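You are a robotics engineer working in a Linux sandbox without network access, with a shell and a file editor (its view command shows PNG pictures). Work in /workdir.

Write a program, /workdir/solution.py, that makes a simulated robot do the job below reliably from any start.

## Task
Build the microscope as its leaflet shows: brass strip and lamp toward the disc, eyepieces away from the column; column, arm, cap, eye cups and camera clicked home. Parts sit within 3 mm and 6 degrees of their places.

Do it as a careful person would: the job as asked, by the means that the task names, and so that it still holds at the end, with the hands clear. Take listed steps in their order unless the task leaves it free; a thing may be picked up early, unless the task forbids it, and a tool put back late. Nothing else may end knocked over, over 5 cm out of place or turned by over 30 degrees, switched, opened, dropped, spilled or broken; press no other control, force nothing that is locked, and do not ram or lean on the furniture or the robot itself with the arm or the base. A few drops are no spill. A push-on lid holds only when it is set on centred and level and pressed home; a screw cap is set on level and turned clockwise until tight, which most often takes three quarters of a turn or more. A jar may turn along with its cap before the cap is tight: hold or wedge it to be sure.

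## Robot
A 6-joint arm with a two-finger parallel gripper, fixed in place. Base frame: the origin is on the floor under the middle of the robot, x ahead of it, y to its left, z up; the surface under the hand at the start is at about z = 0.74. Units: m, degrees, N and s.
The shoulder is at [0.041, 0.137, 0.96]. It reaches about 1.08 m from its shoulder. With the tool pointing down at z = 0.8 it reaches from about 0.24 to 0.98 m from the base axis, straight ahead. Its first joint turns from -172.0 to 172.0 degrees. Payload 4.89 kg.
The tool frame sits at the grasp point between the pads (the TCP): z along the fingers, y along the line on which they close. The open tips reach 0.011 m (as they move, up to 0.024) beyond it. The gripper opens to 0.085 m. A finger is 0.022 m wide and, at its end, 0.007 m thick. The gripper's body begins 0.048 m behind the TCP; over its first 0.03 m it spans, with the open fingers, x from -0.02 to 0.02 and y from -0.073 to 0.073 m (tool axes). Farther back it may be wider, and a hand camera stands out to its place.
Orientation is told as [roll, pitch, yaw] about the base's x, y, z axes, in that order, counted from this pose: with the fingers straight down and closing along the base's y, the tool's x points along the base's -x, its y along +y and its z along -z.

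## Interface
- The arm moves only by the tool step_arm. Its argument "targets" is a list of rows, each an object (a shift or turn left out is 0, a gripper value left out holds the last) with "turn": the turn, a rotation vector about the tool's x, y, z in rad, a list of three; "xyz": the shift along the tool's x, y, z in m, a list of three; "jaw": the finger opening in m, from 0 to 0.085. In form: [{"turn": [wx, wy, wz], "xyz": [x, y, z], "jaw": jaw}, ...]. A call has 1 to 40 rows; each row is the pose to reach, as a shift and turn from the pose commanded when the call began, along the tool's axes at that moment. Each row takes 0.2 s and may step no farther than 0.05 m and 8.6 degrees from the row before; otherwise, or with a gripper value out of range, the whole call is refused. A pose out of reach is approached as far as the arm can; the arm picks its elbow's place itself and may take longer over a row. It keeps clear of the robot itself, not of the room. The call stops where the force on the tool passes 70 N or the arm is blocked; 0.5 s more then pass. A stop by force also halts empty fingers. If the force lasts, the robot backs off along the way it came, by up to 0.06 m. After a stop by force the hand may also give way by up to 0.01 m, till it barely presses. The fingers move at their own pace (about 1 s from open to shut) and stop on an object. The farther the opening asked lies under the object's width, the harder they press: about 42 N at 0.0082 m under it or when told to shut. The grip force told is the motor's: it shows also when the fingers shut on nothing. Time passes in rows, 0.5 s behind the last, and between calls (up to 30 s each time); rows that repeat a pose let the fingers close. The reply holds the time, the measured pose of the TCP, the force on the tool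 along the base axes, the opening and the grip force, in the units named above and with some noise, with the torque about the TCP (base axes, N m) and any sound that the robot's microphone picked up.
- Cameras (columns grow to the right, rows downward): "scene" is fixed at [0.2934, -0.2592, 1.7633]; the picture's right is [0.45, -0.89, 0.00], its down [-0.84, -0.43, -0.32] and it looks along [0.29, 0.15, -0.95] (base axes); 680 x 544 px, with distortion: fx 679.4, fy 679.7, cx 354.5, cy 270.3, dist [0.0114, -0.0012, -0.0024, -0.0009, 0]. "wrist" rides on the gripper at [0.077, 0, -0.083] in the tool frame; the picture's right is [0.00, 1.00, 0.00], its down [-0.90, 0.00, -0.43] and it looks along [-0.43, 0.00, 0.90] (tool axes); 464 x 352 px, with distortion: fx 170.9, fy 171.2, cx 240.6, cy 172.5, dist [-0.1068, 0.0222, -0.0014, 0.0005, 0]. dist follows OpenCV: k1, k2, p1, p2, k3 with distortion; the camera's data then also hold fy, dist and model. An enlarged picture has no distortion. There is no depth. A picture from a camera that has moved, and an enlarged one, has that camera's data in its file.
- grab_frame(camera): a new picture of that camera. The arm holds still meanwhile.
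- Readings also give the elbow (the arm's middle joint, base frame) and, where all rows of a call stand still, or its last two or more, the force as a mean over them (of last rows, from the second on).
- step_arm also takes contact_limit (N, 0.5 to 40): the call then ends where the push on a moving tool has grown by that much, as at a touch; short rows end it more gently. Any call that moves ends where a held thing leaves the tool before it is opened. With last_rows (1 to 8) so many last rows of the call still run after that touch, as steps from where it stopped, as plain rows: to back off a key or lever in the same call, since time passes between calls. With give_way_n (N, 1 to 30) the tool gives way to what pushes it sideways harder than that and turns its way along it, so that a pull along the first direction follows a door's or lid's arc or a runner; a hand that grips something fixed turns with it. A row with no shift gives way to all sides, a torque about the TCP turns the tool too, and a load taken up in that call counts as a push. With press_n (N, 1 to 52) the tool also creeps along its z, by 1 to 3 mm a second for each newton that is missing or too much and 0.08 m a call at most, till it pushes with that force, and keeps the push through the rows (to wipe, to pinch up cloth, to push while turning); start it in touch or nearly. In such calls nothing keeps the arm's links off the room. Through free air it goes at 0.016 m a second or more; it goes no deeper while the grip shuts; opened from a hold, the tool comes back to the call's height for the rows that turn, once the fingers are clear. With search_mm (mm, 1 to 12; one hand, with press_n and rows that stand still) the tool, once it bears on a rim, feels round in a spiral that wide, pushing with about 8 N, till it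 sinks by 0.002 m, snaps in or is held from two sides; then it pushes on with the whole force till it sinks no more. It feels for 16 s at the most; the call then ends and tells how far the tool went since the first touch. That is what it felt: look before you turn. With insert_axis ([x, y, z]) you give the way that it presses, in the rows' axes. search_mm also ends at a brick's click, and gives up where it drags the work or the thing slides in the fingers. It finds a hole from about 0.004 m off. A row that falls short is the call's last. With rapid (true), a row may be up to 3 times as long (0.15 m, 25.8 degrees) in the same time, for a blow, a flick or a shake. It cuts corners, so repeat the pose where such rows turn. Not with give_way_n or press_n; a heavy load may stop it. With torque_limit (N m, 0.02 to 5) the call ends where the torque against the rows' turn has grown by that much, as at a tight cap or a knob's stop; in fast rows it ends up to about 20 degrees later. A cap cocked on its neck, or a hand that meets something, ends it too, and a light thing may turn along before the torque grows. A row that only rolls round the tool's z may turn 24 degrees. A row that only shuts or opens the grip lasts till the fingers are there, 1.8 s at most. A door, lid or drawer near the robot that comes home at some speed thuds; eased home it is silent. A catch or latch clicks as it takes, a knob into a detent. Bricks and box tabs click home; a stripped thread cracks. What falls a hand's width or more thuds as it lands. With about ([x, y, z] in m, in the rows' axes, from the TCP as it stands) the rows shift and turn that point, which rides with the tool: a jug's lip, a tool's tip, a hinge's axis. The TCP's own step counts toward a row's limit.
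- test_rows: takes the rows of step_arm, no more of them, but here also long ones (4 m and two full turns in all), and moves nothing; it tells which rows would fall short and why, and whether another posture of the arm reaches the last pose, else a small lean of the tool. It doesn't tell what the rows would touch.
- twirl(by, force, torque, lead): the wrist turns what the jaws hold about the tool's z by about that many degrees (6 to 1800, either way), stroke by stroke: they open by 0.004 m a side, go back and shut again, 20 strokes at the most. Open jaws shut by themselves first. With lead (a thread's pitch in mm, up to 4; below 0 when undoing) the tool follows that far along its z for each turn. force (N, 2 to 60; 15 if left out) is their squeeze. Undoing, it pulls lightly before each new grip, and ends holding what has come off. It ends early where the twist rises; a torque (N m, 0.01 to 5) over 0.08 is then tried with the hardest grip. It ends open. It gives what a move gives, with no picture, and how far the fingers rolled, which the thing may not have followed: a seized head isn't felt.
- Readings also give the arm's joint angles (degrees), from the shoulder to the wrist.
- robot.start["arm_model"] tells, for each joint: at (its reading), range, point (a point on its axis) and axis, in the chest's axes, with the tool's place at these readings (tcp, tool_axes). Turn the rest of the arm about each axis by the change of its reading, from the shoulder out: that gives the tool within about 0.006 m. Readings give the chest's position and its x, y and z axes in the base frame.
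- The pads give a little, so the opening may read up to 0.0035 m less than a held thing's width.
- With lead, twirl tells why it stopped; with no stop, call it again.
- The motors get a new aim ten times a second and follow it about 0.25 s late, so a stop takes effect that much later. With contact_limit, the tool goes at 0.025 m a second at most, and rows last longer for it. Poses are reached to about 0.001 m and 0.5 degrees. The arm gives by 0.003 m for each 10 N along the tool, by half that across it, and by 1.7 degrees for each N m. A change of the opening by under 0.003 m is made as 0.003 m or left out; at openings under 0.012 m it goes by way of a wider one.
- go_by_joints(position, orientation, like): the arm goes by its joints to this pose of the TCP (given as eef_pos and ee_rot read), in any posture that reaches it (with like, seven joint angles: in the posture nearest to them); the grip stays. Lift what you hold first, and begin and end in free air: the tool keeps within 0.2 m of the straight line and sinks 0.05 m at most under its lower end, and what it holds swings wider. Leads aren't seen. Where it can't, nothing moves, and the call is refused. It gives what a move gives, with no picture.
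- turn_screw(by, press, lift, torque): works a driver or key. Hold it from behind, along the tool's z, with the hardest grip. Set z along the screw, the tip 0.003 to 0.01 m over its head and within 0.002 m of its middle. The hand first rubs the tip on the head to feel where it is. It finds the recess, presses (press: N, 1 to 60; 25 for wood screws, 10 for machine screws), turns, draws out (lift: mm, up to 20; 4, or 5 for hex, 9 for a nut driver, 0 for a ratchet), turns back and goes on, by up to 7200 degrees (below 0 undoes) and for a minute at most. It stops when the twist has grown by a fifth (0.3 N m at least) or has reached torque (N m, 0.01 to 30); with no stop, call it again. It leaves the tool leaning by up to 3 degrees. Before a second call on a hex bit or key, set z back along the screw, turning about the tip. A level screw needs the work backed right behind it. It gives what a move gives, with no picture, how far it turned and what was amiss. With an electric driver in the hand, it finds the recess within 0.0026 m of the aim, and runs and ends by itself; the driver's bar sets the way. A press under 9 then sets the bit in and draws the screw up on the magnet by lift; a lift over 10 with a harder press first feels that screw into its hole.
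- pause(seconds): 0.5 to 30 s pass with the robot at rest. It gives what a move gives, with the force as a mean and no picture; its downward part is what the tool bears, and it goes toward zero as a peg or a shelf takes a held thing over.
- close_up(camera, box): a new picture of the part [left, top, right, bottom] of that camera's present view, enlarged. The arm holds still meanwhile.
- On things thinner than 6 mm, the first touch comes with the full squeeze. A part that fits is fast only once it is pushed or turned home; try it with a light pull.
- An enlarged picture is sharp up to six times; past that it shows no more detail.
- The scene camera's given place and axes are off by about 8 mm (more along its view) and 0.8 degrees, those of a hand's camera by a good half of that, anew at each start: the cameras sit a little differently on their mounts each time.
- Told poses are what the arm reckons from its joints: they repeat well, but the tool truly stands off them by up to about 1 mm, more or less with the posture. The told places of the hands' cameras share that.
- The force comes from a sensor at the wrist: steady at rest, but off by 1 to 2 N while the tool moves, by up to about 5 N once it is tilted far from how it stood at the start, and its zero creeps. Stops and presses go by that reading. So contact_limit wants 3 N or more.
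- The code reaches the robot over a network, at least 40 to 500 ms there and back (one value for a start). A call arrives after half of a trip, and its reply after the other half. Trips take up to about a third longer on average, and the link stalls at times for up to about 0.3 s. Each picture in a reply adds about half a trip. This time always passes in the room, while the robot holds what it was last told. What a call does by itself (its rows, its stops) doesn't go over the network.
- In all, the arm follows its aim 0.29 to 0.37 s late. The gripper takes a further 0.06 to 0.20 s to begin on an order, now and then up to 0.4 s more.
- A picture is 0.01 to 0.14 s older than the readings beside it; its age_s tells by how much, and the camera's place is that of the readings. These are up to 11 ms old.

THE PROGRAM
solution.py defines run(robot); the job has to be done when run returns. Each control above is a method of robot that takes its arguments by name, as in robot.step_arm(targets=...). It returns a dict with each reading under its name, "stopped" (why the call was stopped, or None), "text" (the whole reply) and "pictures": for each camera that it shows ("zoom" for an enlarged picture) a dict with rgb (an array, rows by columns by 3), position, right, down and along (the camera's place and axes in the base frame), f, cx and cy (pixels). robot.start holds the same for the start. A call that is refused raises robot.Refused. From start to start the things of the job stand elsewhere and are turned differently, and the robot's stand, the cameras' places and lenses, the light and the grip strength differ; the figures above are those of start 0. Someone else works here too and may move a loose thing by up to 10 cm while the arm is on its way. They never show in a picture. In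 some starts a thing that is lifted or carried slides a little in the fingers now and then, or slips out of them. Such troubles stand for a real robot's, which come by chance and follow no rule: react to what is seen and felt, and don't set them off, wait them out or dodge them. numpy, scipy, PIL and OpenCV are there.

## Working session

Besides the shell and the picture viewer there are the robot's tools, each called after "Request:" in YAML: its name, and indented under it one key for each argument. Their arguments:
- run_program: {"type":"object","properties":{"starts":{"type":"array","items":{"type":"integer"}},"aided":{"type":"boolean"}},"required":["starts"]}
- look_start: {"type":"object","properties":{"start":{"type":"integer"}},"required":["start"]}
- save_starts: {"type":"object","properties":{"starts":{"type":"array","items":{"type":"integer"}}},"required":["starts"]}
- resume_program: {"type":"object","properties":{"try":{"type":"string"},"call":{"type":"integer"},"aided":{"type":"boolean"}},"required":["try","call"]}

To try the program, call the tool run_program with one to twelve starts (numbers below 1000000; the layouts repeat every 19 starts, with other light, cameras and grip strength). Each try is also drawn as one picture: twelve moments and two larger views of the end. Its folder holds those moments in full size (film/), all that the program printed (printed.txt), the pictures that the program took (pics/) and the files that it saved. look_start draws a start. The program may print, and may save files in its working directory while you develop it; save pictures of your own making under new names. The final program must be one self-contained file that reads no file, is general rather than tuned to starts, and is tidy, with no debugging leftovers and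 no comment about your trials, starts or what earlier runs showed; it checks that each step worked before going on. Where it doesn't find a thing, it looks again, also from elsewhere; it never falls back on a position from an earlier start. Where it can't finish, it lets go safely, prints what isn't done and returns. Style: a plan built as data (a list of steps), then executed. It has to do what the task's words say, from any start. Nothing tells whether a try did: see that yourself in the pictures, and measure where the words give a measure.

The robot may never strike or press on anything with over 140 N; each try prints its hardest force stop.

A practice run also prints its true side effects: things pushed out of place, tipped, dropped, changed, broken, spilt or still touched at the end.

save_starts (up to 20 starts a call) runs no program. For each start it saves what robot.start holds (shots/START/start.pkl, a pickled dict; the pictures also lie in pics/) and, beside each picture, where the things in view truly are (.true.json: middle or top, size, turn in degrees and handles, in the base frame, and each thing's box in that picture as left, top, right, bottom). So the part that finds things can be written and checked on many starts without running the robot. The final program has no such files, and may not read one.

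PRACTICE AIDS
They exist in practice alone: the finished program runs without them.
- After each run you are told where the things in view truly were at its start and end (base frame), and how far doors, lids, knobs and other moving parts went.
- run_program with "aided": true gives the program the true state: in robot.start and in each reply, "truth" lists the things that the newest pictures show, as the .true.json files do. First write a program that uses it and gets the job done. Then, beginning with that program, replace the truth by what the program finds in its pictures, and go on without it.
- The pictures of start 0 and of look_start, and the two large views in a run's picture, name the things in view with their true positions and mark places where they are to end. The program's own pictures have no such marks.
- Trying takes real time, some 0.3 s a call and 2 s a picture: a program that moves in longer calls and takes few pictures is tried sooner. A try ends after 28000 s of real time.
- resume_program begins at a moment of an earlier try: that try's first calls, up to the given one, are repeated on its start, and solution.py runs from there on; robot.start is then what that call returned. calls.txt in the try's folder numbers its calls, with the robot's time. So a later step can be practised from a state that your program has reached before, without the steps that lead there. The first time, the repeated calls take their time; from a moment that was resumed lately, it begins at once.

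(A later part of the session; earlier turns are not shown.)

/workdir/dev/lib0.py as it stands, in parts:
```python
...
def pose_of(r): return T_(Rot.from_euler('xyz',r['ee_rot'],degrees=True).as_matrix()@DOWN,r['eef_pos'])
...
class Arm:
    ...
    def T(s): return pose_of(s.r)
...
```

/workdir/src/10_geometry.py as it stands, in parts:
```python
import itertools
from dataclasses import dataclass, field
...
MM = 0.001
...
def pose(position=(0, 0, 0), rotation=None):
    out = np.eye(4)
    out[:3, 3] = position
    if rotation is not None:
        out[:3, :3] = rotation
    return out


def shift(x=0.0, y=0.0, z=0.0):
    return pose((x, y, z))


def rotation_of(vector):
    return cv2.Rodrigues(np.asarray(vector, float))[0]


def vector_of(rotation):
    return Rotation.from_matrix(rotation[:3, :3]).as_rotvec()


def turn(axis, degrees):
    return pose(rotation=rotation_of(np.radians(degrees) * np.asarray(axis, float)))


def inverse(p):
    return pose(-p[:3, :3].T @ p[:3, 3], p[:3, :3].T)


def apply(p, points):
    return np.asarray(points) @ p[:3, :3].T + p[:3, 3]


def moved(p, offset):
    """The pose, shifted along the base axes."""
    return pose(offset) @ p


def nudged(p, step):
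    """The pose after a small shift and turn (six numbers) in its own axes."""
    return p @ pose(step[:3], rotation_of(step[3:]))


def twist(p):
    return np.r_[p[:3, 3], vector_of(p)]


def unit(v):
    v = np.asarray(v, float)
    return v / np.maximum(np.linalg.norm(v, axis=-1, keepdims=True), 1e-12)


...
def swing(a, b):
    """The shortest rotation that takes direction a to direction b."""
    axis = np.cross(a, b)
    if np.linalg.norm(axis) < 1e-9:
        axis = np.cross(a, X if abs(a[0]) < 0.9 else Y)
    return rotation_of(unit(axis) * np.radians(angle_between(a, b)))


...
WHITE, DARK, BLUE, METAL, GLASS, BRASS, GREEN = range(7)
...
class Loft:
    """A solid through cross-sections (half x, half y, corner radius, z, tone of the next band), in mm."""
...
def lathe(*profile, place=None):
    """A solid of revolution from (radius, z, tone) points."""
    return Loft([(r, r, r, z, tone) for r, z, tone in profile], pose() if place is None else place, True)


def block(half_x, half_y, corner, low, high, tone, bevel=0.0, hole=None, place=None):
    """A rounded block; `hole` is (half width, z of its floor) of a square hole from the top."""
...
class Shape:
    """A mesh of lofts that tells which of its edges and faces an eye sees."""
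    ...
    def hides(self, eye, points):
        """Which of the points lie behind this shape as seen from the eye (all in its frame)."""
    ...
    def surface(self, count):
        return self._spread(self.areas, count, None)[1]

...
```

View /workdir/tmp/a.png

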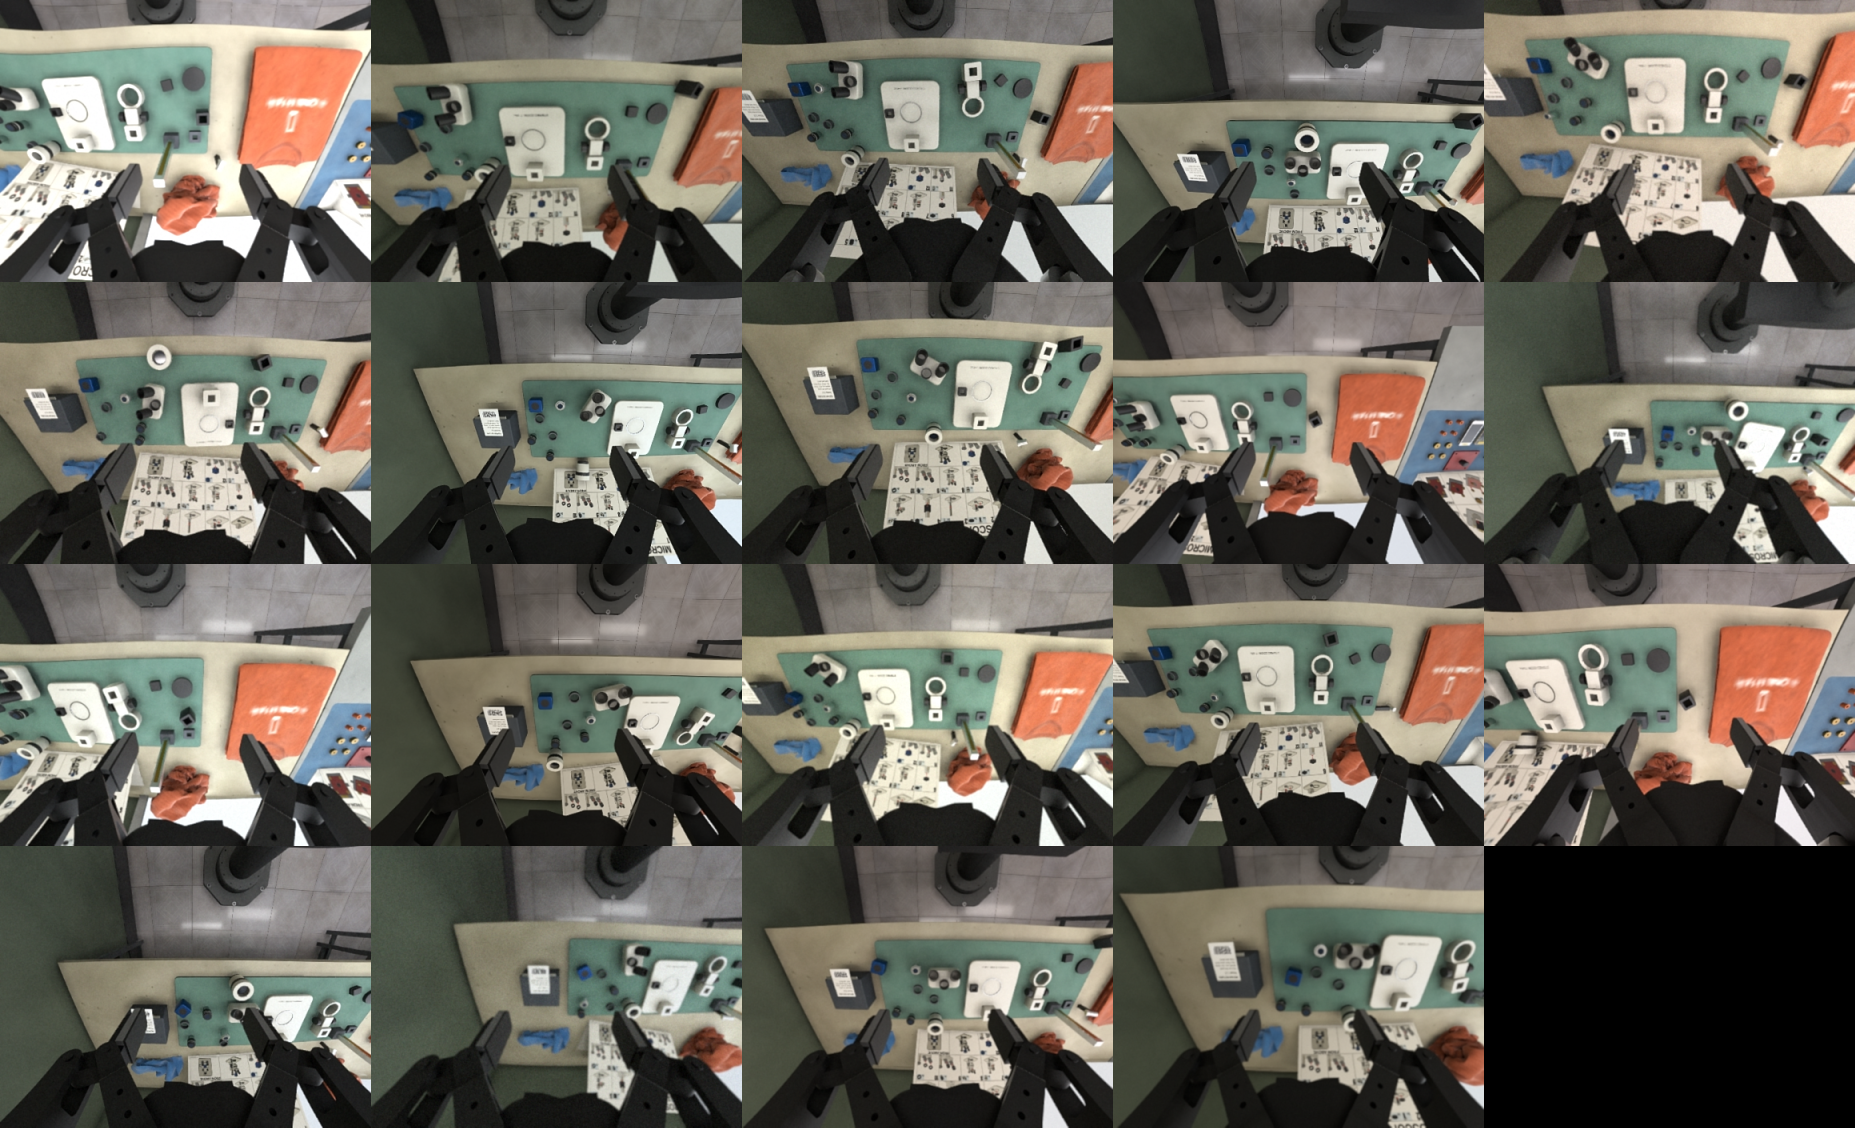

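```bash
cd /workdir && cat > tmp/g.py <<'EOF'
import pickle,numpy as np
exec(open('dev/lib0.py').read())
for s in range(19):
    d=pickle.load(open(f'shots/{s}/start.pkl','rb'))
    p=d['pictures']['wrist'];T=pose_of(d);R=T[:3,:3]
    c=R.T@(p['position']-T[:3,3]);al=R.T@p['along'];ri=R.T@p['right']
    m=d['arm_model']
    print(s,(c*1000).round(0),al.round(2),ri.round(2),p['f'],p['cx'],p['cy'],p['dist'][:2],m['point'][0],m['range'][6], 'scene',d['pictures']['scene']['dist'][:2])
EOF
python3 tmp/g.py
```

```text
0 [ 78.  -1. -83.] [-0.43 -0.    0.9 ] [-0.  1.  0.] 170.9 240.6 172.5 [-0.1068  0.0222] [0.06, 0.0, 0.0] [-175.0, 175.0] scene [ 0.0114 -0.0012]
1 [ 78.   0. -83.] [-0.43 -0.    0.9 ] [0. 1. 0.] 170.9 240.6 172.5 [-0.1068  0.0222] [0.06, 0.0, 0.0] [-175.0, 175.0] scene [ 0.0114 -0.0012]
2 [ 75.   0. -78.] [-0.43  0.    0.9 ] [0. 1. 0.] 170.9 240.6 172.5 [-0.1068  0.0222] [0.06, 0.0, 0.0] [-175.0, 175.0] scene [ 0.0114 -0.0012]
3 [ 76.  -1. -83.] [-0.43  0.    0.9 ] [ 0.  1. -0.] 170.9 240.6 172.5 [-0.1068  0.0222] [0.06, 0.0, 0.0] [-175.0, 175.0] scene [ 0.0114 -0.0012]
4 [ 78.   0. -83.] [-0.43  0.    0.9 ] [ 0.  1. -0.] 170.9 240.6 172.5 [-0.1068  0.0222] [0.06, 0.0, 0.0] [-175.0, 175.0] scene [ 0.0114 -0.0012]
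5 [ 76.  -0. -83.] [-0.43  0.    0.9 ] [0. 1. 0.] 170.9 240.6 172.5 [-0.1068  0.0222] [0.06, 0.0, 0.0] [-175.0, 175.0] scene [ 0.0114 -0.0012]
6 [ 77.  -1. -83.] [-0.43 -0.    0.9 ] [-0.  1. -0.] 170.9 240.6 172.5 [-0.1068  0.0222] [0.06, 0.0, 0.0] [-175.0, 175.0] scene [ 0.0114 -0.0012]
7 [ 78.   0. -83.] [-0.43 -0.    0.9 ] [-0.  1.  0.] 170.9 240.6 172.5 [-0.1068  0.0222] [0.06, 0.0, 0.0] [-175.0, 175.0] scene [ 0.0114 -0.0012]
8 [ 77.   1. -83.] [-0.43  0.    0.9 ] [-0.  1. -0.] 170.9 240.6 172.5 [-0.1068  0.0222] [0.06, 0.0, 0.0] [-175.0, 175.0] scene [ 0.0114 -0.0012]
9 [ 77.  -1. -83.] [-0.43 -0.    0.9 ] [-0.  1.  0.] 170.9 240.6 172.5 [-0.1068  0.0222] [0.06, 0.0, 0.0] [-175.0, 175.0] scene [ 0.0114 -0.0012]
10 [ 78.  -1. -83.] [-0.43 -0.    0.9 ] [0. 1. 0.] 170.9 240.6 172.5 [-0.1068  0.0222] [0.06, 0.0, 0.0] [-175.0, 175.0] scene [ 0.0114 -0.0012]
11 [ 76.   0. -83.] [-0.43  0.    0.9 ] [0. 1. 0.] 170.9 240.6 172.5 [-0.1068  0.0222] [0.06, 0.0, 0.0] [-175.0, 175.0] scene [ 0.0114 -0.0012]
12 [ 77.   1. -83.] [-0.43  0.    0.9 ] [-0.  1. -0.] 170.9 240.6 172.5 [-0.1068  0.0222] [0.06, 0.0, 0.0] [-175.0, 175.0] scene [ 0.0114 -0.0012]
13 [ 76.  -0. -83.] [-0.43  0.    0.9 ] [0. 1. 0.] 170.9 240.6 172.5 [-0.1068  0.0222] [0.06, 0.0, 0.0] [-175.0, 175.0] scene [ 0.0114 -0.0012]
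14 [ 76.   0. -83.] [-0.43 -0.    0.9 ] [0. 1. 0.] 170.9 240.6 172.5 [-0.1068  0.0222] [0.06, 0.0, 0.0] [-175.0, 175.0] scene [ 0.0114 -0.0012]
15 [ 78.  -0. -83.] [-0.43  0.    0.9 ] [-0.  1. -0.] 170.9 240.6 172.5 [-0.1068  0.0222] [0.06, 0.0, 0.0] [-175.0, 175.0] scene [ 0.0114 -0.0012]
16 [ 78.  -1. -83.] [-0.43  0.    0.9 ] [ 0.  1. -0.] 170.9 240.6 172.5 [-0.1068  0.0222] [0.06, 0.0, 0.0] [-175.0, 175.0] scene [ 0.0114 -0.0012]
17 [ 78.   1. -83.] [-0.43  0.    0.9 ] [ 0.  1. -0.] 170.9 240.6 172.5 [-0.1068  0.0222] [0.06, 0.0, 0.0] [-175.0, 175.0] scene [ 0.0114 -0.0012]
18 [ 77.  -1. -83.] [-0.43 -0.    0.9 ] [-0.  1.  0.] 170.9 240.6 172.5 [-0.1068  0.0222] [0.06, 0.0, 0.0] [-175.0, 175.0] scene [ 0.0114 -0.0012]
```

```bash
cd /workdir && cat > tmp/g.py <<'EOF'
import pickle,numpy as np
exec(open('dev/lib0.py').read())
for f in('runs/004_start11/log.pkl','runs/005_start2/log.pkl'):
  L=pickle.load(open(f,'rb'));out=[]
  for e in L:
    t,T,p=e[:3]
    R=T[:3,:3]
    c=R.T@(p['position']-T[:3,3])
    if np.linalg.norm(c)>.2: continue
    out.append(np.r_[c*1000,R.T@p['along']*1000,R.T@p['right']*1000])
  out=np.array(out);print(out.mean(0).round(2),out.std(0).round(2))
print({k:v for k,v in p.items() if k!='rgb'})
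EOF
python3 tmp/g.py
```

```text
[ 7.6260e+01 -1.3000e-01 -8.2830e+01 -4.2981e+02 -9.0000e-02  9.0293e+02
 -2.5000e-01  1.0000e+03 -3.0000e-02] [0.48 0.55 0.36 0.68 0.59 0.34 0.55 0.03 0.63]
[ 7.54600e+01 -5.40000e-01 -7.80900e+01 -4.30120e+02  3.50000e-01
  9.02710e+02 -4.10000e-01  1.00003e+03 -5.60000e-01] [0.   0.   0.   0.03 0.06 0.02 0.   0.   0.  ]
{'position': array([0.0558, 0.6079, 1.4666]), 'right': array([-0.7215, -0.6925,  0.    ]), 'down': array([-0.4566,  0.4757, -0.7518]), 'along': array([ 0.5206, -0.5424, -0.6594]), 'f': 844.5, 'cx': 389.9, 'cy': 351.4, 'age_s': 0.091}
```

```bash
cd /workdir && cat > tmp/g.py <<'EOF'
import pickle,numpy as np
exec(open('dev/lib0.py').read())
L=pickle.load(open('runs/004_start11/log.pkl','rb'));out=[]
for t,T,p,_ in L[:16]:
    R=T[:3,:3]
    c=R.T@(p['position']-T[:3,3])
    print(t,(c*1000).round(1),(R@(c-np.array([.07626,-.00013,-.08283]))*1000).round(1),(R.T@p['along']*1000).round(1),p['age_s'])
EOF
python3 tmp/g.py
```

```text
foot [ 75.7  -0.3 -82.8] [ 0.6 -0.2 -0. ] [-4.295e+02 -1.000e-01  9.031e+02] 0.032
foot [ 76.9  -1.  -83. ] [ 0.9 -0.7  0.2] [-4.294e+02  1.000e-01  9.032e+02] 0.045
foot [ 77.8  -0.3 -82.8] [ 1.4 -0.6  0.5] [-4.316e+02  2.000e-01  9.020e+02] 0.039
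foot [ 75.9   0.1 -83.3] [0.4 0.2 0.3] [-4.291e+02  5.000e-01  9.033e+02] 0.05
foot [ 76.7   0.8 -83. ] [1.  0.4 0.2] [-430.8   -1.   902.4] 0.029
foot [ 76.3   0.9 -82.7] [ 0.9  0.5 -0.1] [-4.311e+02 -8.000e-01  9.023e+02] 0.033
foot [ 75.8  -0.1 -82.3] [ 0.6  0.  -0.3] [-4.299e+02 -7.000e-01  9.028e+02] 0.037
foot [ 76.7  -0.7 -82.4] [ 0.4 -0.5 -0.6] [-4.289e+02  8.000e-01  9.034e+02] 0.04
arm [ 75.9  -0.  -83.3] [0.5 0.1 0.3] [-4.290e+02  2.000e-01  9.033e+02] 0.043
arm [ 76.    0.1 -82.7] [ 0.2  0.2 -0. ] [-4.295e+02 -8.000e-01  9.031e+02] 0.023
arm [ 76.4  -0.8 -82.8] [ 0.5 -0.4 -0.1] [-4.298e+02 -2.000e-01  9.029e+02] 0.026
arm [ 77.   -1.1 -82.7] [ 1.  -0.7 -0. ] [-430.1    1.3  902.9] 0.03
column [ 75.7  -0.2 -82.9] [ 0.5 -0.1  0.1] [-4.290e+02 -1.000e-01  9.033e+02] 0.033
column [ 75.9  -0.5 -82.7] [ 0.3 -0.3  0.1] [-4.294e+02 -1.000e-01  9.031e+02] 0.048
column [ 76.4   0.6 -83. ] [0.6 0.5 0.1] [-4.306e+02  2.000e-01  9.025e+02] 0.028
lamp [ 75.9  -0.2 -83. ] [ 0.4 -0.1  0.1] [-4.293e+02  5.000e-01  9.032e+02] 0.049
```

```bash
cd /workdir && cat > src/20_parts.py <<'EOF'


# ---------------------------------------------------------------------------
# The kit (mm; each part's z is its axis, with the origin at its underside)
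# ---------------------------------------------------------------------------

def at(x=0.0, y=0.0, z=0.0):
    return shift(x * MM, y * MM, z * MM)


def tube(outer, inner, low, high, tone, place=None):
    return lathe((inner, low, tone), (outer, low, tone), (outer, high, tone), (inner, high, tone),
                 (inner, low, tone), place=place)


@dataclass(frozen=True)
class Site:
    """Where the pads may take a part: the point between them, the width there, the angle of the
    closing line from the part's x, how far the tips reach past the point, and a cost."""
    point: tuple
    width: float
    across: float = 0.0
    bite: float = 9.0
    cost: float = 0.0


@dataclass(eq=False)
class Kind:
    """A kind of thing. `sides` is its symmetry about z (0: round); `rests` are the turns in which
    it can lie besides standing; `reversible` things are the same upside down."""
    name: str
    shape: Shape
    sides: int = 1
    sites: tuple = ()
    rests: tuple = ()
    reversible: bool = False

    def twins(self, steps=24):
        """The poses of the part that look like itself."""
        count = self.sides or steps
        spins = [turn(Z, 360 * k / count) for k in range(count)]
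        if not self.reversible:
            return spins
        over = shift(z=2 * self.shape.middle[2]) @ turn(X, 180)
        return spins + [spin @ over for spin in spins]


def all_round(sides, *sites):
    """The sites, repeated for each closing line of a square or round part."""
    angles = (0, 90) if sides else range(0, 180, 15)
    return tuple(Site(tuple(apply(turn(Z, a), s.point)), s.width, a, s.bite, s.cost) for s in sites for a in angles)


ON_SIDE, UPSIDE_DOWN = turn(X, 90), turn(X, 180)
EYE_TUBES = [at(x, -25.1, 73) @ turn(X, 30) for x in (-31, 31)]

FOOT = Kind("foot", Shape(
    block(85, 110, 19.8, 0, 16.3, WHITE, bevel=2.4),
    block(22.9, 22.9, 4.9, 14, 49.6, WHITE, hole=(10.25, 16), place=at(0, 75.1)),
    tube(33, 30.6, 16, 18.4, METAL, place=at(0, -20)),
    block(12.8, 12.8, 2.5, 15, 29.9, DARK, hole=(7.35, 16), place=at(64, -20))))
DISC = Kind("stage disc", Shape(lathe((0, 0, DARK), (28.8, 0, DARK), (28.8, 10.5, DARK), (0, 10.5, DARK))),
            0, all_round(0, Site((0, 0, 7.5), 58, bite=3.0)), reversible=True)
LAMP = Kind("lamp", Shape(
    block(6.85, 6.85, 0.3, 0, 52, DARK),
    lathe((0, -13.7, METAL), (8.8, -13.7, METAL), (8.8, 7.8, METAL), (12, 14.1, METAL), (12, 18.2, METAL),
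          (0, 18.2, METAL), place=at(0, 0, 55.9) @ turn(Y, -120))),
    1, (Site((6, 0, 58), 18, 90, 7.0),
        *(Site((0, 0, z), 14, across, bite, 0.2) for z in (24, 30, 36) for across in (0, 90) for bite in (4.0, 8.0))),
    (turn(X, 95), turn(X, -95), turn(Y, 75), turn(Y, -78)))
COLUMN = Kind("column", Shape(
    block(9.9, 9.9, 0.5, 0, 190, METAL), block(5, 0.1, 0, 39, 177.6, BRASS, place=at(0, -9.9))),
    1, all_round(4, Site((0, 0, 172), 20, bite=12.0), Site((0, 0, 130), 20, bite=7.0, cost=0.5)),
    tuple(ON_SIDE @ turn(Z, a) for a in (0, 90, 180, 270)))
SLEEVE = Kind("sleeve", Shape(block(16.95, 16.95, 2.8, 0, 45, DARK, hole=(10.45, 0))),
              4, all_round(4, *(Site((0, y, z), 34, cost=abs(y) / 40) for y in (0, -7, 7) for z in (33, 12))),
              (ON_SIDE,), True)
ARM = Kind("focus arm", Shape(
    block(21.95, 21.95, 4.6, 0, 42, WHITE, hole=(10.3, 0)),
    block(16.95, 23, 2.8, 2, 32.2, WHITE, place=at(0, -43.9)),
    tube(32.3, 24.35, 0, 24.2, WHITE, place=at(0, -95)),
    *(lathe((5.7, 17, DARK), (5.7, 24.9, DARK), (14.7, 24.9, DARK), (14.7, 38.3, DARK), (0, 38.3, DARK),
            place=at(0, -41, 18.2) @ turn(Y, a)) for a in (90, -90))),
    1, (*(Site((0, y, z), 44, cost=abs(y) / 40) for y in (0, -8, 8) for z in (30, 12)),
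        Site((0, -41, 18), 77, cost=2.0)),
    (turn(X, 172), turn(Y, 80), turn(Y, -80)))
CAP = Kind("column cap", Shape(block(13.9, 13.9, 2.7, 0, 7.6, DARK), block(13.9, 13.9, 2.7, 7.6, 15.9, DARK, 1.8)),
           4, all_round(4, Site((0, 0, 9), 28, bite=5.5)), (UPSIDE_DOWN, ON_SIDE))
ZOOM = Kind("zoom body", Shape(lathe(
    (0, 0, DARK), (21.3, 0, DARK), (21.3, 11, DARK), (24, 11, WHITE), (24, 41.8, WHITE), (27.7, 41.8, DARK),
    (27.7, 53.7, WHITE), (27.7, 69.9, WHITE), (17.5, 69.9, WHITE), (16.35, 68.6, WHITE), (16.35, 53.7, GLASS),
    (0, 53.7, GLASS))),
    0, all_round(0, Site((0, 0, 58), 55.4, bite=10.0), Site((0, 0, 62), 55.4, bite=6.0, cost=0.3)),
    (turn(X, 85), UPSIDE_DOWN))
HEAD = Kind("binocular head", Shape(
    lathe((0, 0, METAL), (16, 0, METAL), (16, 14, METAL)),
    block(47.8, 27.9, 11.8, 14, 47.4, WHITE, bevel=3),
    tube(14.6, 12.5, 47, 63, DARK, place=at(0, 12.1)),
    *(tube(14.55, 12.55, -38, 0, DARK, place=mouth) for mouth in EYE_TUBES)),
    1, (Site((0, 0, 38), 56, 90, 8.0), Site((0, 0, 41), 56, 90, 6.0, 0.3), Site((0, 12, 57), 29, 0, 6.0, 2.0),
        Site((0, 12, 57), 29, 90, 6.0, 2.0), Site((0, 0, 7), 32, 0, 6.0, 3.0)),
    (turn(X, -90), turn(X, 80), turn(Y, 90), turn(Y, -90), turn(X, 22), turn(X, -40), turn(X, -150)))
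EYEPIECE = Kind("eyepiece", Shape(lathe(
    (0, 0, METAL), (11.55, 0, METAL), (11.55, 20, DARK), (15.25, 20, DARK), (15.25, 29, WHITE), (15.25, 31, DARK),
    (15.25, 33.1, DARK), (13.05, 35.2, DARK), (13.05, 41.9, DARK), (9, 41.9, GLASS), (0, 41.9, GLASS))),
    0, all_round(0, Site((0, 0, 28), 30.5, bite=5.0), Site((0, 0, 31), 30.5, bite=3.0, cost=0.5)),
    (turn(X, 80), UPSIDE_DOWN))
CUP = Kind("eye cup", Shape(tube(16.55, 13.4, 0, 14, DARK)),
           0, all_round(0, Site((0, 0, 8), 33, bite=5.0)), (ON_SIDE,), True)
ADAPTER = Kind("camera adapter", Shape(lathe(
    (0, 0, METAL), (10.9, 0, METAL), (10.9, 13.9, METAL), (14.6, 13.9, METAL), (14.6, 35.9, METAL),
    (12.05, 35.9, METAL), (12.05, 39.8, METAL), (11.1, 40.9, METAL), (8, 40.9, GLASS), (0, 40.9, GLASS))),
    0, all_round(0, Site((0, 0, 28), 29.2)), (ON_SIDE, UPSIDE_DOWN))
CAMERA = Kind("camera", Shape(
    tube(16.1, 12.4, 0, 6, DARK), block(19.85, 19.85, 5.4, 6, 39.9, BLUE, bevel=1.0),
    lathe((12, 39.9, DARK), (12, 40.1, DARK), (0, 40.1, DARK))),
    4, all_round(4, Site((0, 0, 28), 40)), (ON_SIDE, UPSIDE_DOWN))

BOARD = Kind("work board", Shape(
    block(380, 150, 12, 0, 8, GREEN),
    block(21.9, 21.9, 3.1, 8, 33.4, DARK, hole=(10.5, 8), place=at(-270, 95)),
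    block(17.9, 17.9, 3, 8, 19.4, DARK, hole=(7.5, 8), place=at(-340, 85))))
EOF
cat > src/30_robot.py <<'EOF'


# ---------------------------------------------------------------------------
# The robot: hand, kinematics and motion
# ---------------------------------------------------------------------------

OPEN = 0.085
TOOL_DOWN = np.diag([-1.0, 1.0, -1.0, 1.0])
ROW_LIMIT = 40


def knuckle_of(jaw):
    """The joint of a finger with its link, as tool (y, z) in mm."""
    y = jaw / MM / 2 + 8
    return np.array([y, -79 + np.sqrt(60 ** 2 - (y - 13.2) ** 2)])


def tip_of(jaw):
    """How far the finger tips reach beyond the TCP."""
    return (knuckle_of(jaw)[1] + 43) * MM


def link(a, b, radius, half_x):
    """A bar with round ends between two points of the tool's y-z plane."""
    along = np.r_[0, unit(np.subtract(b, a))]
    place = pose(np.r_[0, np.add(a, b) / 2] * MM, np.c_[along, np.cross(X, along), X])
    return block(np.linalg.norm(np.subtract(b, a)) / 2 + radius, radius, radius, -half_x, half_x, DARK, place=place)


@functools.lru_cache(None)
def fingers_shape(jaw_mm):
    half, tip, knuckle = jaw_mm / 2, tip_of(jaw_mm * MM) / MM, knuckle_of(jaw_mm * MM)
    lean = np.arctan2(knuckle[0] - 13.2, knuckle[1] + 79)
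    crank = (30.6, -85.5) + 31.7 * np.array([np.cos(0.555 - lean), np.sin(0.555 - lean)])
    heel = knuckle + (18, -7)
    finger = [block(11, 3.5, 0, tip - 37.5, tip, DARK, place=at(0, half + 3.5)),
              block(7.5, 3.8, 0, tip - 43, tip - 6, DARK, place=at(0, half + 10.8)),
              link((13.2, -79), knuckle, 6.5, 17.5), link(knuckle, heel, 7, 13.5), link(heel, crank, 7, 13.5)]
    mirrored = [Loft(loft.rings, turn(Z, 180) @ loft.place) for loft in finger]
    palm = Loft([(0, 0, 0, -104, DARK), (19.5, 42, 3, -104, DARK), (19.5, 42, 3, -82, DARK),
                 (15, 17, 3, -48, DARK), (0, 0, 0, -48, DARK)])
    return Shape(*finger, *mirrored, palm)


HAND_BODY = Shape(
    lathe((0, -200, DARK), (39, -200, DARK), (39, -102, DARK), (0, -102, DARK)),
    block(11, 19, 0, -126, -84, DARK, place=at(-46)),
    block(14, 14, 0, -28, 1, DARK, place=at(77, 0, -83) @ turn(Y, -25.5)),
    block(22, 7, 0, -7, 7, DARK, place=at(54, 0, -116) @ turn(Y, -20)))
HAND_BODY_POINTS = HAND_BODY.surface(500)


@functools.lru_cache(None)
def hand_points(jaw_mm):
    """Points all over the hand, in the tool frame, with every corner of the pads among them."""
    shape, tip = fingers_shape(jaw_mm), tip_of(jaw_mm * MM)
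    pads = [(x * MM, side * (jaw_mm / 2 + y) * MM, tip - z * MM) for side in (1, -1) for y in (0, 7)
            for x in (-11, -4, 4, 11) for z in (0, 6, 12, 19, 28, 37)]
    return np.r_[pads, shape.surface(700), HAND_BODY_POINTS]


class Kinematics:
    """Closed-form joints of the arm, in the posture (elbow up, wrist unflipped) in which it starts."""

    def __init__(self, start):
        model = start["arm_model"]
        points, side = np.array(model["point"]), np.array(model["axis"][1])
        self.base = points[0] + start["chest position"]
        self.offset = (points[6] - points[0]) @ side
        flat = points - np.outer(points @ side, side)
        self.upper, self.fore = np.linalg.norm(flat[3] - flat[1]), np.linalg.norm(flat[4] - flat[3])
        centre = points[5] + model["axis"][5] * ((points[6] - points[5]) @ model["axis"][5])
        self.wrist, self.tool = np.linalg.norm(centre - points[5]), np.linalg.norm(model["tcp"] - centre)
        self.ranges = np.array(model["range"])[[0, 1, 3, 4, 5, 6]]

    def _wrist_frame(self, position, pointing):
        centre = position - self.tool * pointing - self.base
        turned = np.arctan2(centre[1], centre[0]) - np.arcsin(min(1.0, self.offset / np.hypot(*centre[:2])))
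        out, side = np.array([np.cos(turned), np.sin(turned), 0]), np.array([-np.sin(turned), np.cos(turned), 0])
        pitch = np.arctan2(-pointing @ out, -pointing[2])
        return centre, turned, out, side, pitch, np.cos(pitch) * out - np.sin(pitch) * Z

    def roll(self, tool):
        link_axis = self._wrist_frame(tool[:3, 3], tool[:3, 2])[-1]
        return np.degrees(np.arctan2(tool[:3, 0] @ np.cross(link_axis, tool[:3, 2]), -tool[:3, 0] @ link_axis))

    def with_roll(self, position, pointing, roll):
        x = -self._wrist_frame(position, pointing)[-1]
        return pose(position, np.c_[x, np.cross(pointing, x), pointing]) @ turn(Z, roll)

    def solve(self, tool):
        """(degrees left to the nearest limit, balls (x, y, z, radius) that cover wrist and forearm)."""
        centre, turned, out, side, pitch, link_axis = self._wrist_frame(tool[:3, 3], tool[:3, 2])
        joint = centre - self.wrist * link_axis
        ahead, up = joint @ out, joint[2]
        cosine = (ahead ** 2 + up ** 2 - self.upper ** 2 - self.fore ** 2) / (2 * self.upper * self.fore)
        elbow = np.arccos(np.clip(cosine, -1, 1))
        shoulder = np.arctan2(ahead, up) - np.arctan2(self.fore * np.sin(elbow), self.upper + self.fore * np.cos(elbow))
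        sideways = np.degrees(np.arcsin(np.clip(-tool[:3, 2] @ side, -1, 1)))
        joints = np.r_[np.degrees([turned, shoulder, elbow, shoulder + elbow - pitch]), 90 + sideways, self.roll(tool)]
        room = min((joints - self.ranges[:, 0]).min(), (self.ranges[:, 1] - joints).min(),
                   joints[2] - 14, 72 - abs(sideways), 215 - joints[3])
        bend = self.upper * (np.sin(shoulder) * out + np.cos(shoulder) * Z)
        end = joint - self.offset * side
        balls = [(centre, 0.06), (centre + 0.03 * link_axis, 0.05), (joint, 0.06), (joint - 0.05 * link_axis, 0.05),
                 (end, 0.06), ((end + joint) / 2, 0.05), *((end + (bend - end) * k / 5, 0.055) for k in range(1, 5))]
        return room, np.array([np.r_[self.base + point, radius] for point, radius in balls])

    def between(self, a, b, step=0.02, degrees=6.0):
        """Poses from a to b, straight in place and even in the last joint; a itself is left out."""
        first, last = self.roll(a), self.roll(b)
        lean = vector_of(swing(a[:3, 2], b[:3, 2]))

        def pose_at(s):
            return self.with_roll(a[:3, 3] + s * (b[:3, 3] - a[:3, 3]), rotation_of(s * lean) @ a[:3, 2],
                                  first + s * (last - first))
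        probes = [pose_at(s) for s in np.linspace(0, 1, 7)]
        fastest = 6 * max(np.degrees(np.linalg.norm(vector_of(inverse(p) @ q))) for p, q in zip(probes, probes[1:]))
        count = int(np.ceil(max(np.linalg.norm(b[:3, 3] - a[:3, 3]) / step, fastest / degrees, 1)))
        return [pose_at(k / count) for k in range(1, count + 1)]


def straight(a, b, step=0.02, degrees=6.0):
    """Poses from a to b by the shortest shift and turn; a itself is left out."""
    change = twist(inverse(a) @ b)
    count = int(np.ceil(max(np.linalg.norm(change[:3]) / step, np.degrees(np.linalg.norm(change[3:])) / degrees, 1)))
    return [nudged(a, change * k / count) for k in range(1, count + 1)]


class Arm:
    """Moves the tool through poses of the base frame and keeps the newest readings."""

    def __init__(self, robot):
        self.robot = robot
        self.kinematics = Kinematics(robot.start)
        self.reading = robot.start
        self.aim = self.tool
        self.clicks = 0

    @property
    def tool(self):
        turned = Rotation.from_euler("xyz", self.reading["ee_rot"], degrees=True).as_matrix()
        return pose(self.reading["eef_pos"], turned) @ TOOL_DOWN

    @property
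    def jaw(self):
        return float(np.clip(self.reading["width"], 0, OPEN))

    @property
    def force(self):
        return np.array(self.reading["force"])

    def _note(self, reading):
        self.reading = reading
        self.clicks += "click" in reading["text"]

    def follow(self, poses, jaw=None, **options):
        """Runs the poses as rows; tells whether they all ran."""
        for first in range(0, len(poses), ROW_LIMIT):
            part = poses[first:first + ROW_LIMIT]
            changes = [twist(inverse(self.aim) @ p) for p in part]
            rows = [{"xyz": c[:3].tolist(), "turn": c[3:].tolist(), **({} if jaw is None else {"jaw": float(jaw)})}
                    for c in changes]
            self._note(self.robot.step_arm(targets=rows, **options))
            if self.reading["stopped"] or "press_n" in options:
                self.aim = self.tool
                return not self.reading["stopped"]
            self.aim = part[-1]
        return True

    def slide(self, target, step=0.02, jaw=None, **options):
        return self.follow(straight(self.aim, target, step) + [target], jaw, **options)

    def set_jaw(self, jaw):
        self.follow([self.aim] * 3, jaw)

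    def rest(self, seconds=0.5):
        self._note(self.robot.pause(seconds=seconds))
EOF
sed -i 's/^import itertools$/import functools\nimport itertools/' src/10_geometry.py
cat > src/40_views.py <<'EOF'


# ---------------------------------------------------------------------------
# Pictures from the hand camera
# ---------------------------------------------------------------------------

def camera_of(picture):
    u, _, vt = np.linalg.svd(np.c_[picture["right"], picture["down"], picture["along"]])
    return pose(picture["position"], u @ vt)


def distorted_pixels(picture, camera, points):
    """Where points fall in a camera's plain picture."""
    local = apply(inverse(camera), points)
    flat = np.clip(local[:, :2] / np.maximum(local[:, 2:], 1e-3), -1.7, 1.7)
    square = np.minimum((flat ** 2).sum(1, keepdims=True), 3.0)
    k1, k2 = picture.get("dist", (0, 0))[:2]
    return flat * (1 + k1 * square + k2 * square ** 2) * picture["f"] + (picture["cx"], picture["cy"])


class HandCamera:
    """Takes enlarged pictures and holds the camera's place on the tool, which calibration corrects."""

    def __init__(self, arm):
        self.arm = arm
        self.plain = arm.robot.start["pictures"]["wrist"]
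        self.size = np.array(self.plain["rgb"].shape[1::-1])
        self.told_mount = inverse(arm.tool) @ camera_of(self.plain)
        self.mount = self.told_mount.copy()

    def look(self, points, least_zoom=1.0, margin=4):
        """A view that holds the points, pieced together from several pictures where `least_zoom` needs it."""
        pixels = distorted_pixels(self.plain, self.arm.tool @ self.mount, points)
        low, high = pixels.min(0) - margin, pixels.max(0) + margin
        grow = np.maximum(self.size / 6 - (high - low), 0) / 2
        low = np.clip(low - grow, 0, self.size * 5 / 6)
        high = np.clip(high + grow, low + self.size / 6, self.size)
        counts = np.ceil((high - low) * least_zoom / self.size).astype(int)
        cell = (high - low) / counts
        tiles = []
        for index in itertools.product(*map(range, counts)):
            overlap = 5 * (counts > 1)
            box = np.r_[np.maximum(low + cell * index - overlap, 0), np.minimum(low + cell * index + cell + overlap, self.size)]
            tiles.append(self.arm.robot.close_up(camera="wrist", box=[int(v) for v in box])["pictures"]["zoom"])
        tool = pose(self.arm.tool[:3, 3], camera_of(tiles[0])[:3, :3] @ self.told_mount[:3, :3].T)
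        return View(tiles, tool, self.arm.jaw, self)


class View:
    """An undistorted picture with the tool pose and finger opening at which it was taken."""

    def __init__(self, tiles, tool, jaw, camera):
        self.tool, self.jaw, self.source = tool, jaw, camera
        self.f = float(np.median([tile["f"] for tile in tiles]))
        scales = [self.f / tile["f"] for tile in tiles]
        starts = [-scale * np.array([tile["cx"], tile["cy"]]) for scale, tile in zip(scales, tiles)]
        ends = [start + scale * np.array(tile["rgb"].shape[1::-1]) for start, scale, tile in zip(starts, scales, tiles)]
        self.centre = -np.min(starts, 0)
        self.size = np.round(np.max(ends, 0) + self.centre).astype(int)
        total, cover = (np.zeros((*self.size[::-1], n), np.float32) for n in (3, 1))
        for tile, scale, start in zip(tiles, scales, starts):
            warp = np.c_[scale * np.eye(2), start + self.centre]
            weight = cv2.warpAffine(np.ones(tile["rgb"].shape[:2], np.float32), warp, self.size)[..., None] > 0.99
            total += weight * cv2.warpAffine(tile["rgb"].astype(np.float32), warp, self.size)
            cover += weight
        self.rgb = total / np.maximum(cover, 1)
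        self.known = cv2.erode((cover[..., 0] > 0).astype(np.uint8), np.ones((7, 7)), borderValue=0)
        self.smooth = cv2.GaussianBlur(16 * np.sqrt(self.rgb + 6), (0, 0), 0.8)

    @property
    def camera(self):
        return self.tool @ self.source.mount

    @property
    def eye(self):
        return self.camera[:3, 3]

    def pixels(self, points):
        local = apply(inverse(self.camera), points)
        return self.centre + self.f * local[..., :2] / np.maximum(local[..., 2:], 1e-3)

    def read(self, image, pixels):
        """The image's values at the nearest pixels; its rim's values outside it."""
        column, row = (np.clip(pixels[..., k] + 0.5, 0, self.size[k] - 1).astype(np.int32) for k in (0, 1))
        return image[row, column]

    def hidden(self, points, others):
        """Which points are out of the picture, or behind the fingers or one of the (shape, pose) pairs."""
        out = self.read(self.known, self.pixels(points)) == 0
        for shape, place in [(fingers_shape(round(self.jaw / MM)), self.tool), *others]:
            back = inverse(place)
            out |= shape.hides(apply(back, self.eye), apply(back, points))
        return out
EOF
cat > dev/rec.py <<'EOF'


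import pickle as _pickle, time as _time
class Recorder:
    """development only: logs every call and reply"""
    def __init__(s, robot):
        s._r=robot; s.start=robot.start; s.Refused=robot.Refused; s.f=open('log.pkl','wb'); _pickle.dump(('start',None,robot.start),s.f)
    def __getattr__(s,name):
        def call(**kw):
            r=getattr(s._r,name)(**kw); _pickle.dump((name,kw,r),s.f); s.f.flush(); return r
        return call
EOF
cat > tmp/main.py <<'EOF'
def run(robot):
    arm=Arm(robot);cam=HandCamera(arm);K=arm.kinematics
    tr={t['name']:t for t in robot.start['truth']}
    c=np.array(tr['square column']['centre']);b=np.r_[c[0]-.095,c[1]-.27,.748];f=np.array(tr['microscope foot']['centre'])
    out=[]
    def go(T):
        arm.follow(K.between(arm.aim,T,0.048,8)+[T])
    def keep(tag,v): out.append((tag,v.rgb.astype(np.uint8),v.known,v.f,v.centre,v.tool,v.jaw,arm.reading['joint angles']))
    go(moved(arm.aim,(0,0,1.1-arm.aim[2,3])))
    ys=(-.3,-.1,.1,.3)
    if arm.aim[1,3]>b[1]: ys=ys[::-1]
    for dy in ys:
        go(pose((b[0]+.07,b[1]+dy,1.08))@TOOL_DOWN)
        pts=np.array([b+(x,dy+y,0) for x in(-.22,.27) for y in(-.27,0,.27)])
        keep('survey',cam.look(pts,2.4))
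    for yaw,pitch,d in((90,-20,.27),(0,0,.24),(-90,-20,.27)):
        R=turn(Z,yaw)@turn(Y,pitch)@TOOL_DOWN
        ax=unit(cam.mount[:3,2]+(.12,0,.05));T=pose(f-R[:3,:3]@(cam.mount[:3,3]+ax*d))@R
        go(moved(T,(0,0,1.05-T[2,3])));go(T)
        keep('foot',cam.look(np.array([f+(x,y,-.01) for x in(-.11,.11) for y in(-.085,.085)]),1))
        go(moved(T,(0,0,1.05-T[2,3])))
    import pickle;pickle.dump((cam.told_mount,out),open('views.pkl','wb'))
EOF
cat src/[1-4]*.py tmp/main.py > solution.py; cat src/[1-4]*.py > tmp/t.py; cat >> tmp/t.py <<'EOF'
import pickle
st=pickle.load(open('shots/0/start.pkl','rb'))
K=Kinematics(st);print(vars(K))
T=pose([0.5501, 0.1497, 1.02])@TOOL_DOWN
for t,T,p,w,q in pickle.load(open('runs/005_start2/log.pkl','rb'))[::5]: print(q,K.roll(T),K.solve(T)[0], np.abs(K.with_roll(T[:3,3],T[:3,2],K.roll(T))-T).max())
EOF
python3 tmp/t.py
```

```text
Traceback (most recent call last):
  File "/workdir/tmp/t.py", line 611, in <module>
    K=Kinematics(st);print(vars(K))
  File "/workdir/tmp/t.py", line 409, in __init__
    centre = points[5] + model["axis"][5] * ((points[6] - points[5]) @ model["axis"][5])
                         ~~~~~~~~~~~~~~~~~^~~~~~~~~~~~~~~~~~~~~~~~~~~~~~~~~~~~~~~~~~~~~~
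TypeError: can't multiply sequence by non-int of type 'numpy.float64'
```

```bash
cd /workdir && python3 - <<'EOF'
s=open('src/30_robot.py').read()
s=s.replace('''points, side = np.array(model["point"]), np.array(model["axis"][1])''','''points, axes = np.array(model["point"]), np.array(model["axis"])
        side = axes[1]''').replace('''centre = points[5] + model["axis"][5] * ((points[6] - points[5]) @ model["axis"][5])''','''centre = points[5] + axes[5] * ((points[6] - points[5]) @ axes[5])''')
open('src/30_robot.py','w').write(s)
EOF
cat src/[1-4]*.py tmp/main.py > solution.py; cat src/[1-4]*.py > tmp/t.py; cat >> tmp/t.py <<'EOF'
import pickle
st=pickle.load(open('shots/0/start.pkl','rb'))
K=Kinematics(st);print(vars(K))
for t,T,p,w,q in pickle.load(open('runs/005_start2/log.pkl','rb'))[::5]: print(q,K.roll(T),K.solve(T)[0], np.abs(K.with_roll(T[:3,3],T[:3,2],K.roll(T))-T).max())
EOF
python3 tmp/t.py
```

```text
{'base': array([0.0599, 0.    , 0.9602]), 'offset': np.float64(0.13406282), 'upper': np.float64(0.4249639245070191), 'fore': np.float64(0.3919676476919864), 'wrist': np.float64(0.09997900401887992), 'tool': np.float64(0.24201002063618607), 'ranges': array([[-170.,  170.],
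       [ -95.,  112.],
       [   2.,  164.],
       [ -66.,  273.],
       [-170.,  170.],
       [-175.,  175.]])}
[-7.5, 14.8, 0.0, 90.3, 76.7, 71.1, 30.5] 30.422878603278264 53.172854857534816 1.1102230246251565e-16
[-7.5, 14.8, 0.0, 90.3, 76.7, 71.1, 30.5] 30.422878603278264 53.172854857534816 1.1102230246251565e-16
[-7.4, 14.8, 0.0, 90.2, 76.6, 71.1, 120.2] 120.19725806954108 53.083521616041836 3.3306690738754696e-16
```

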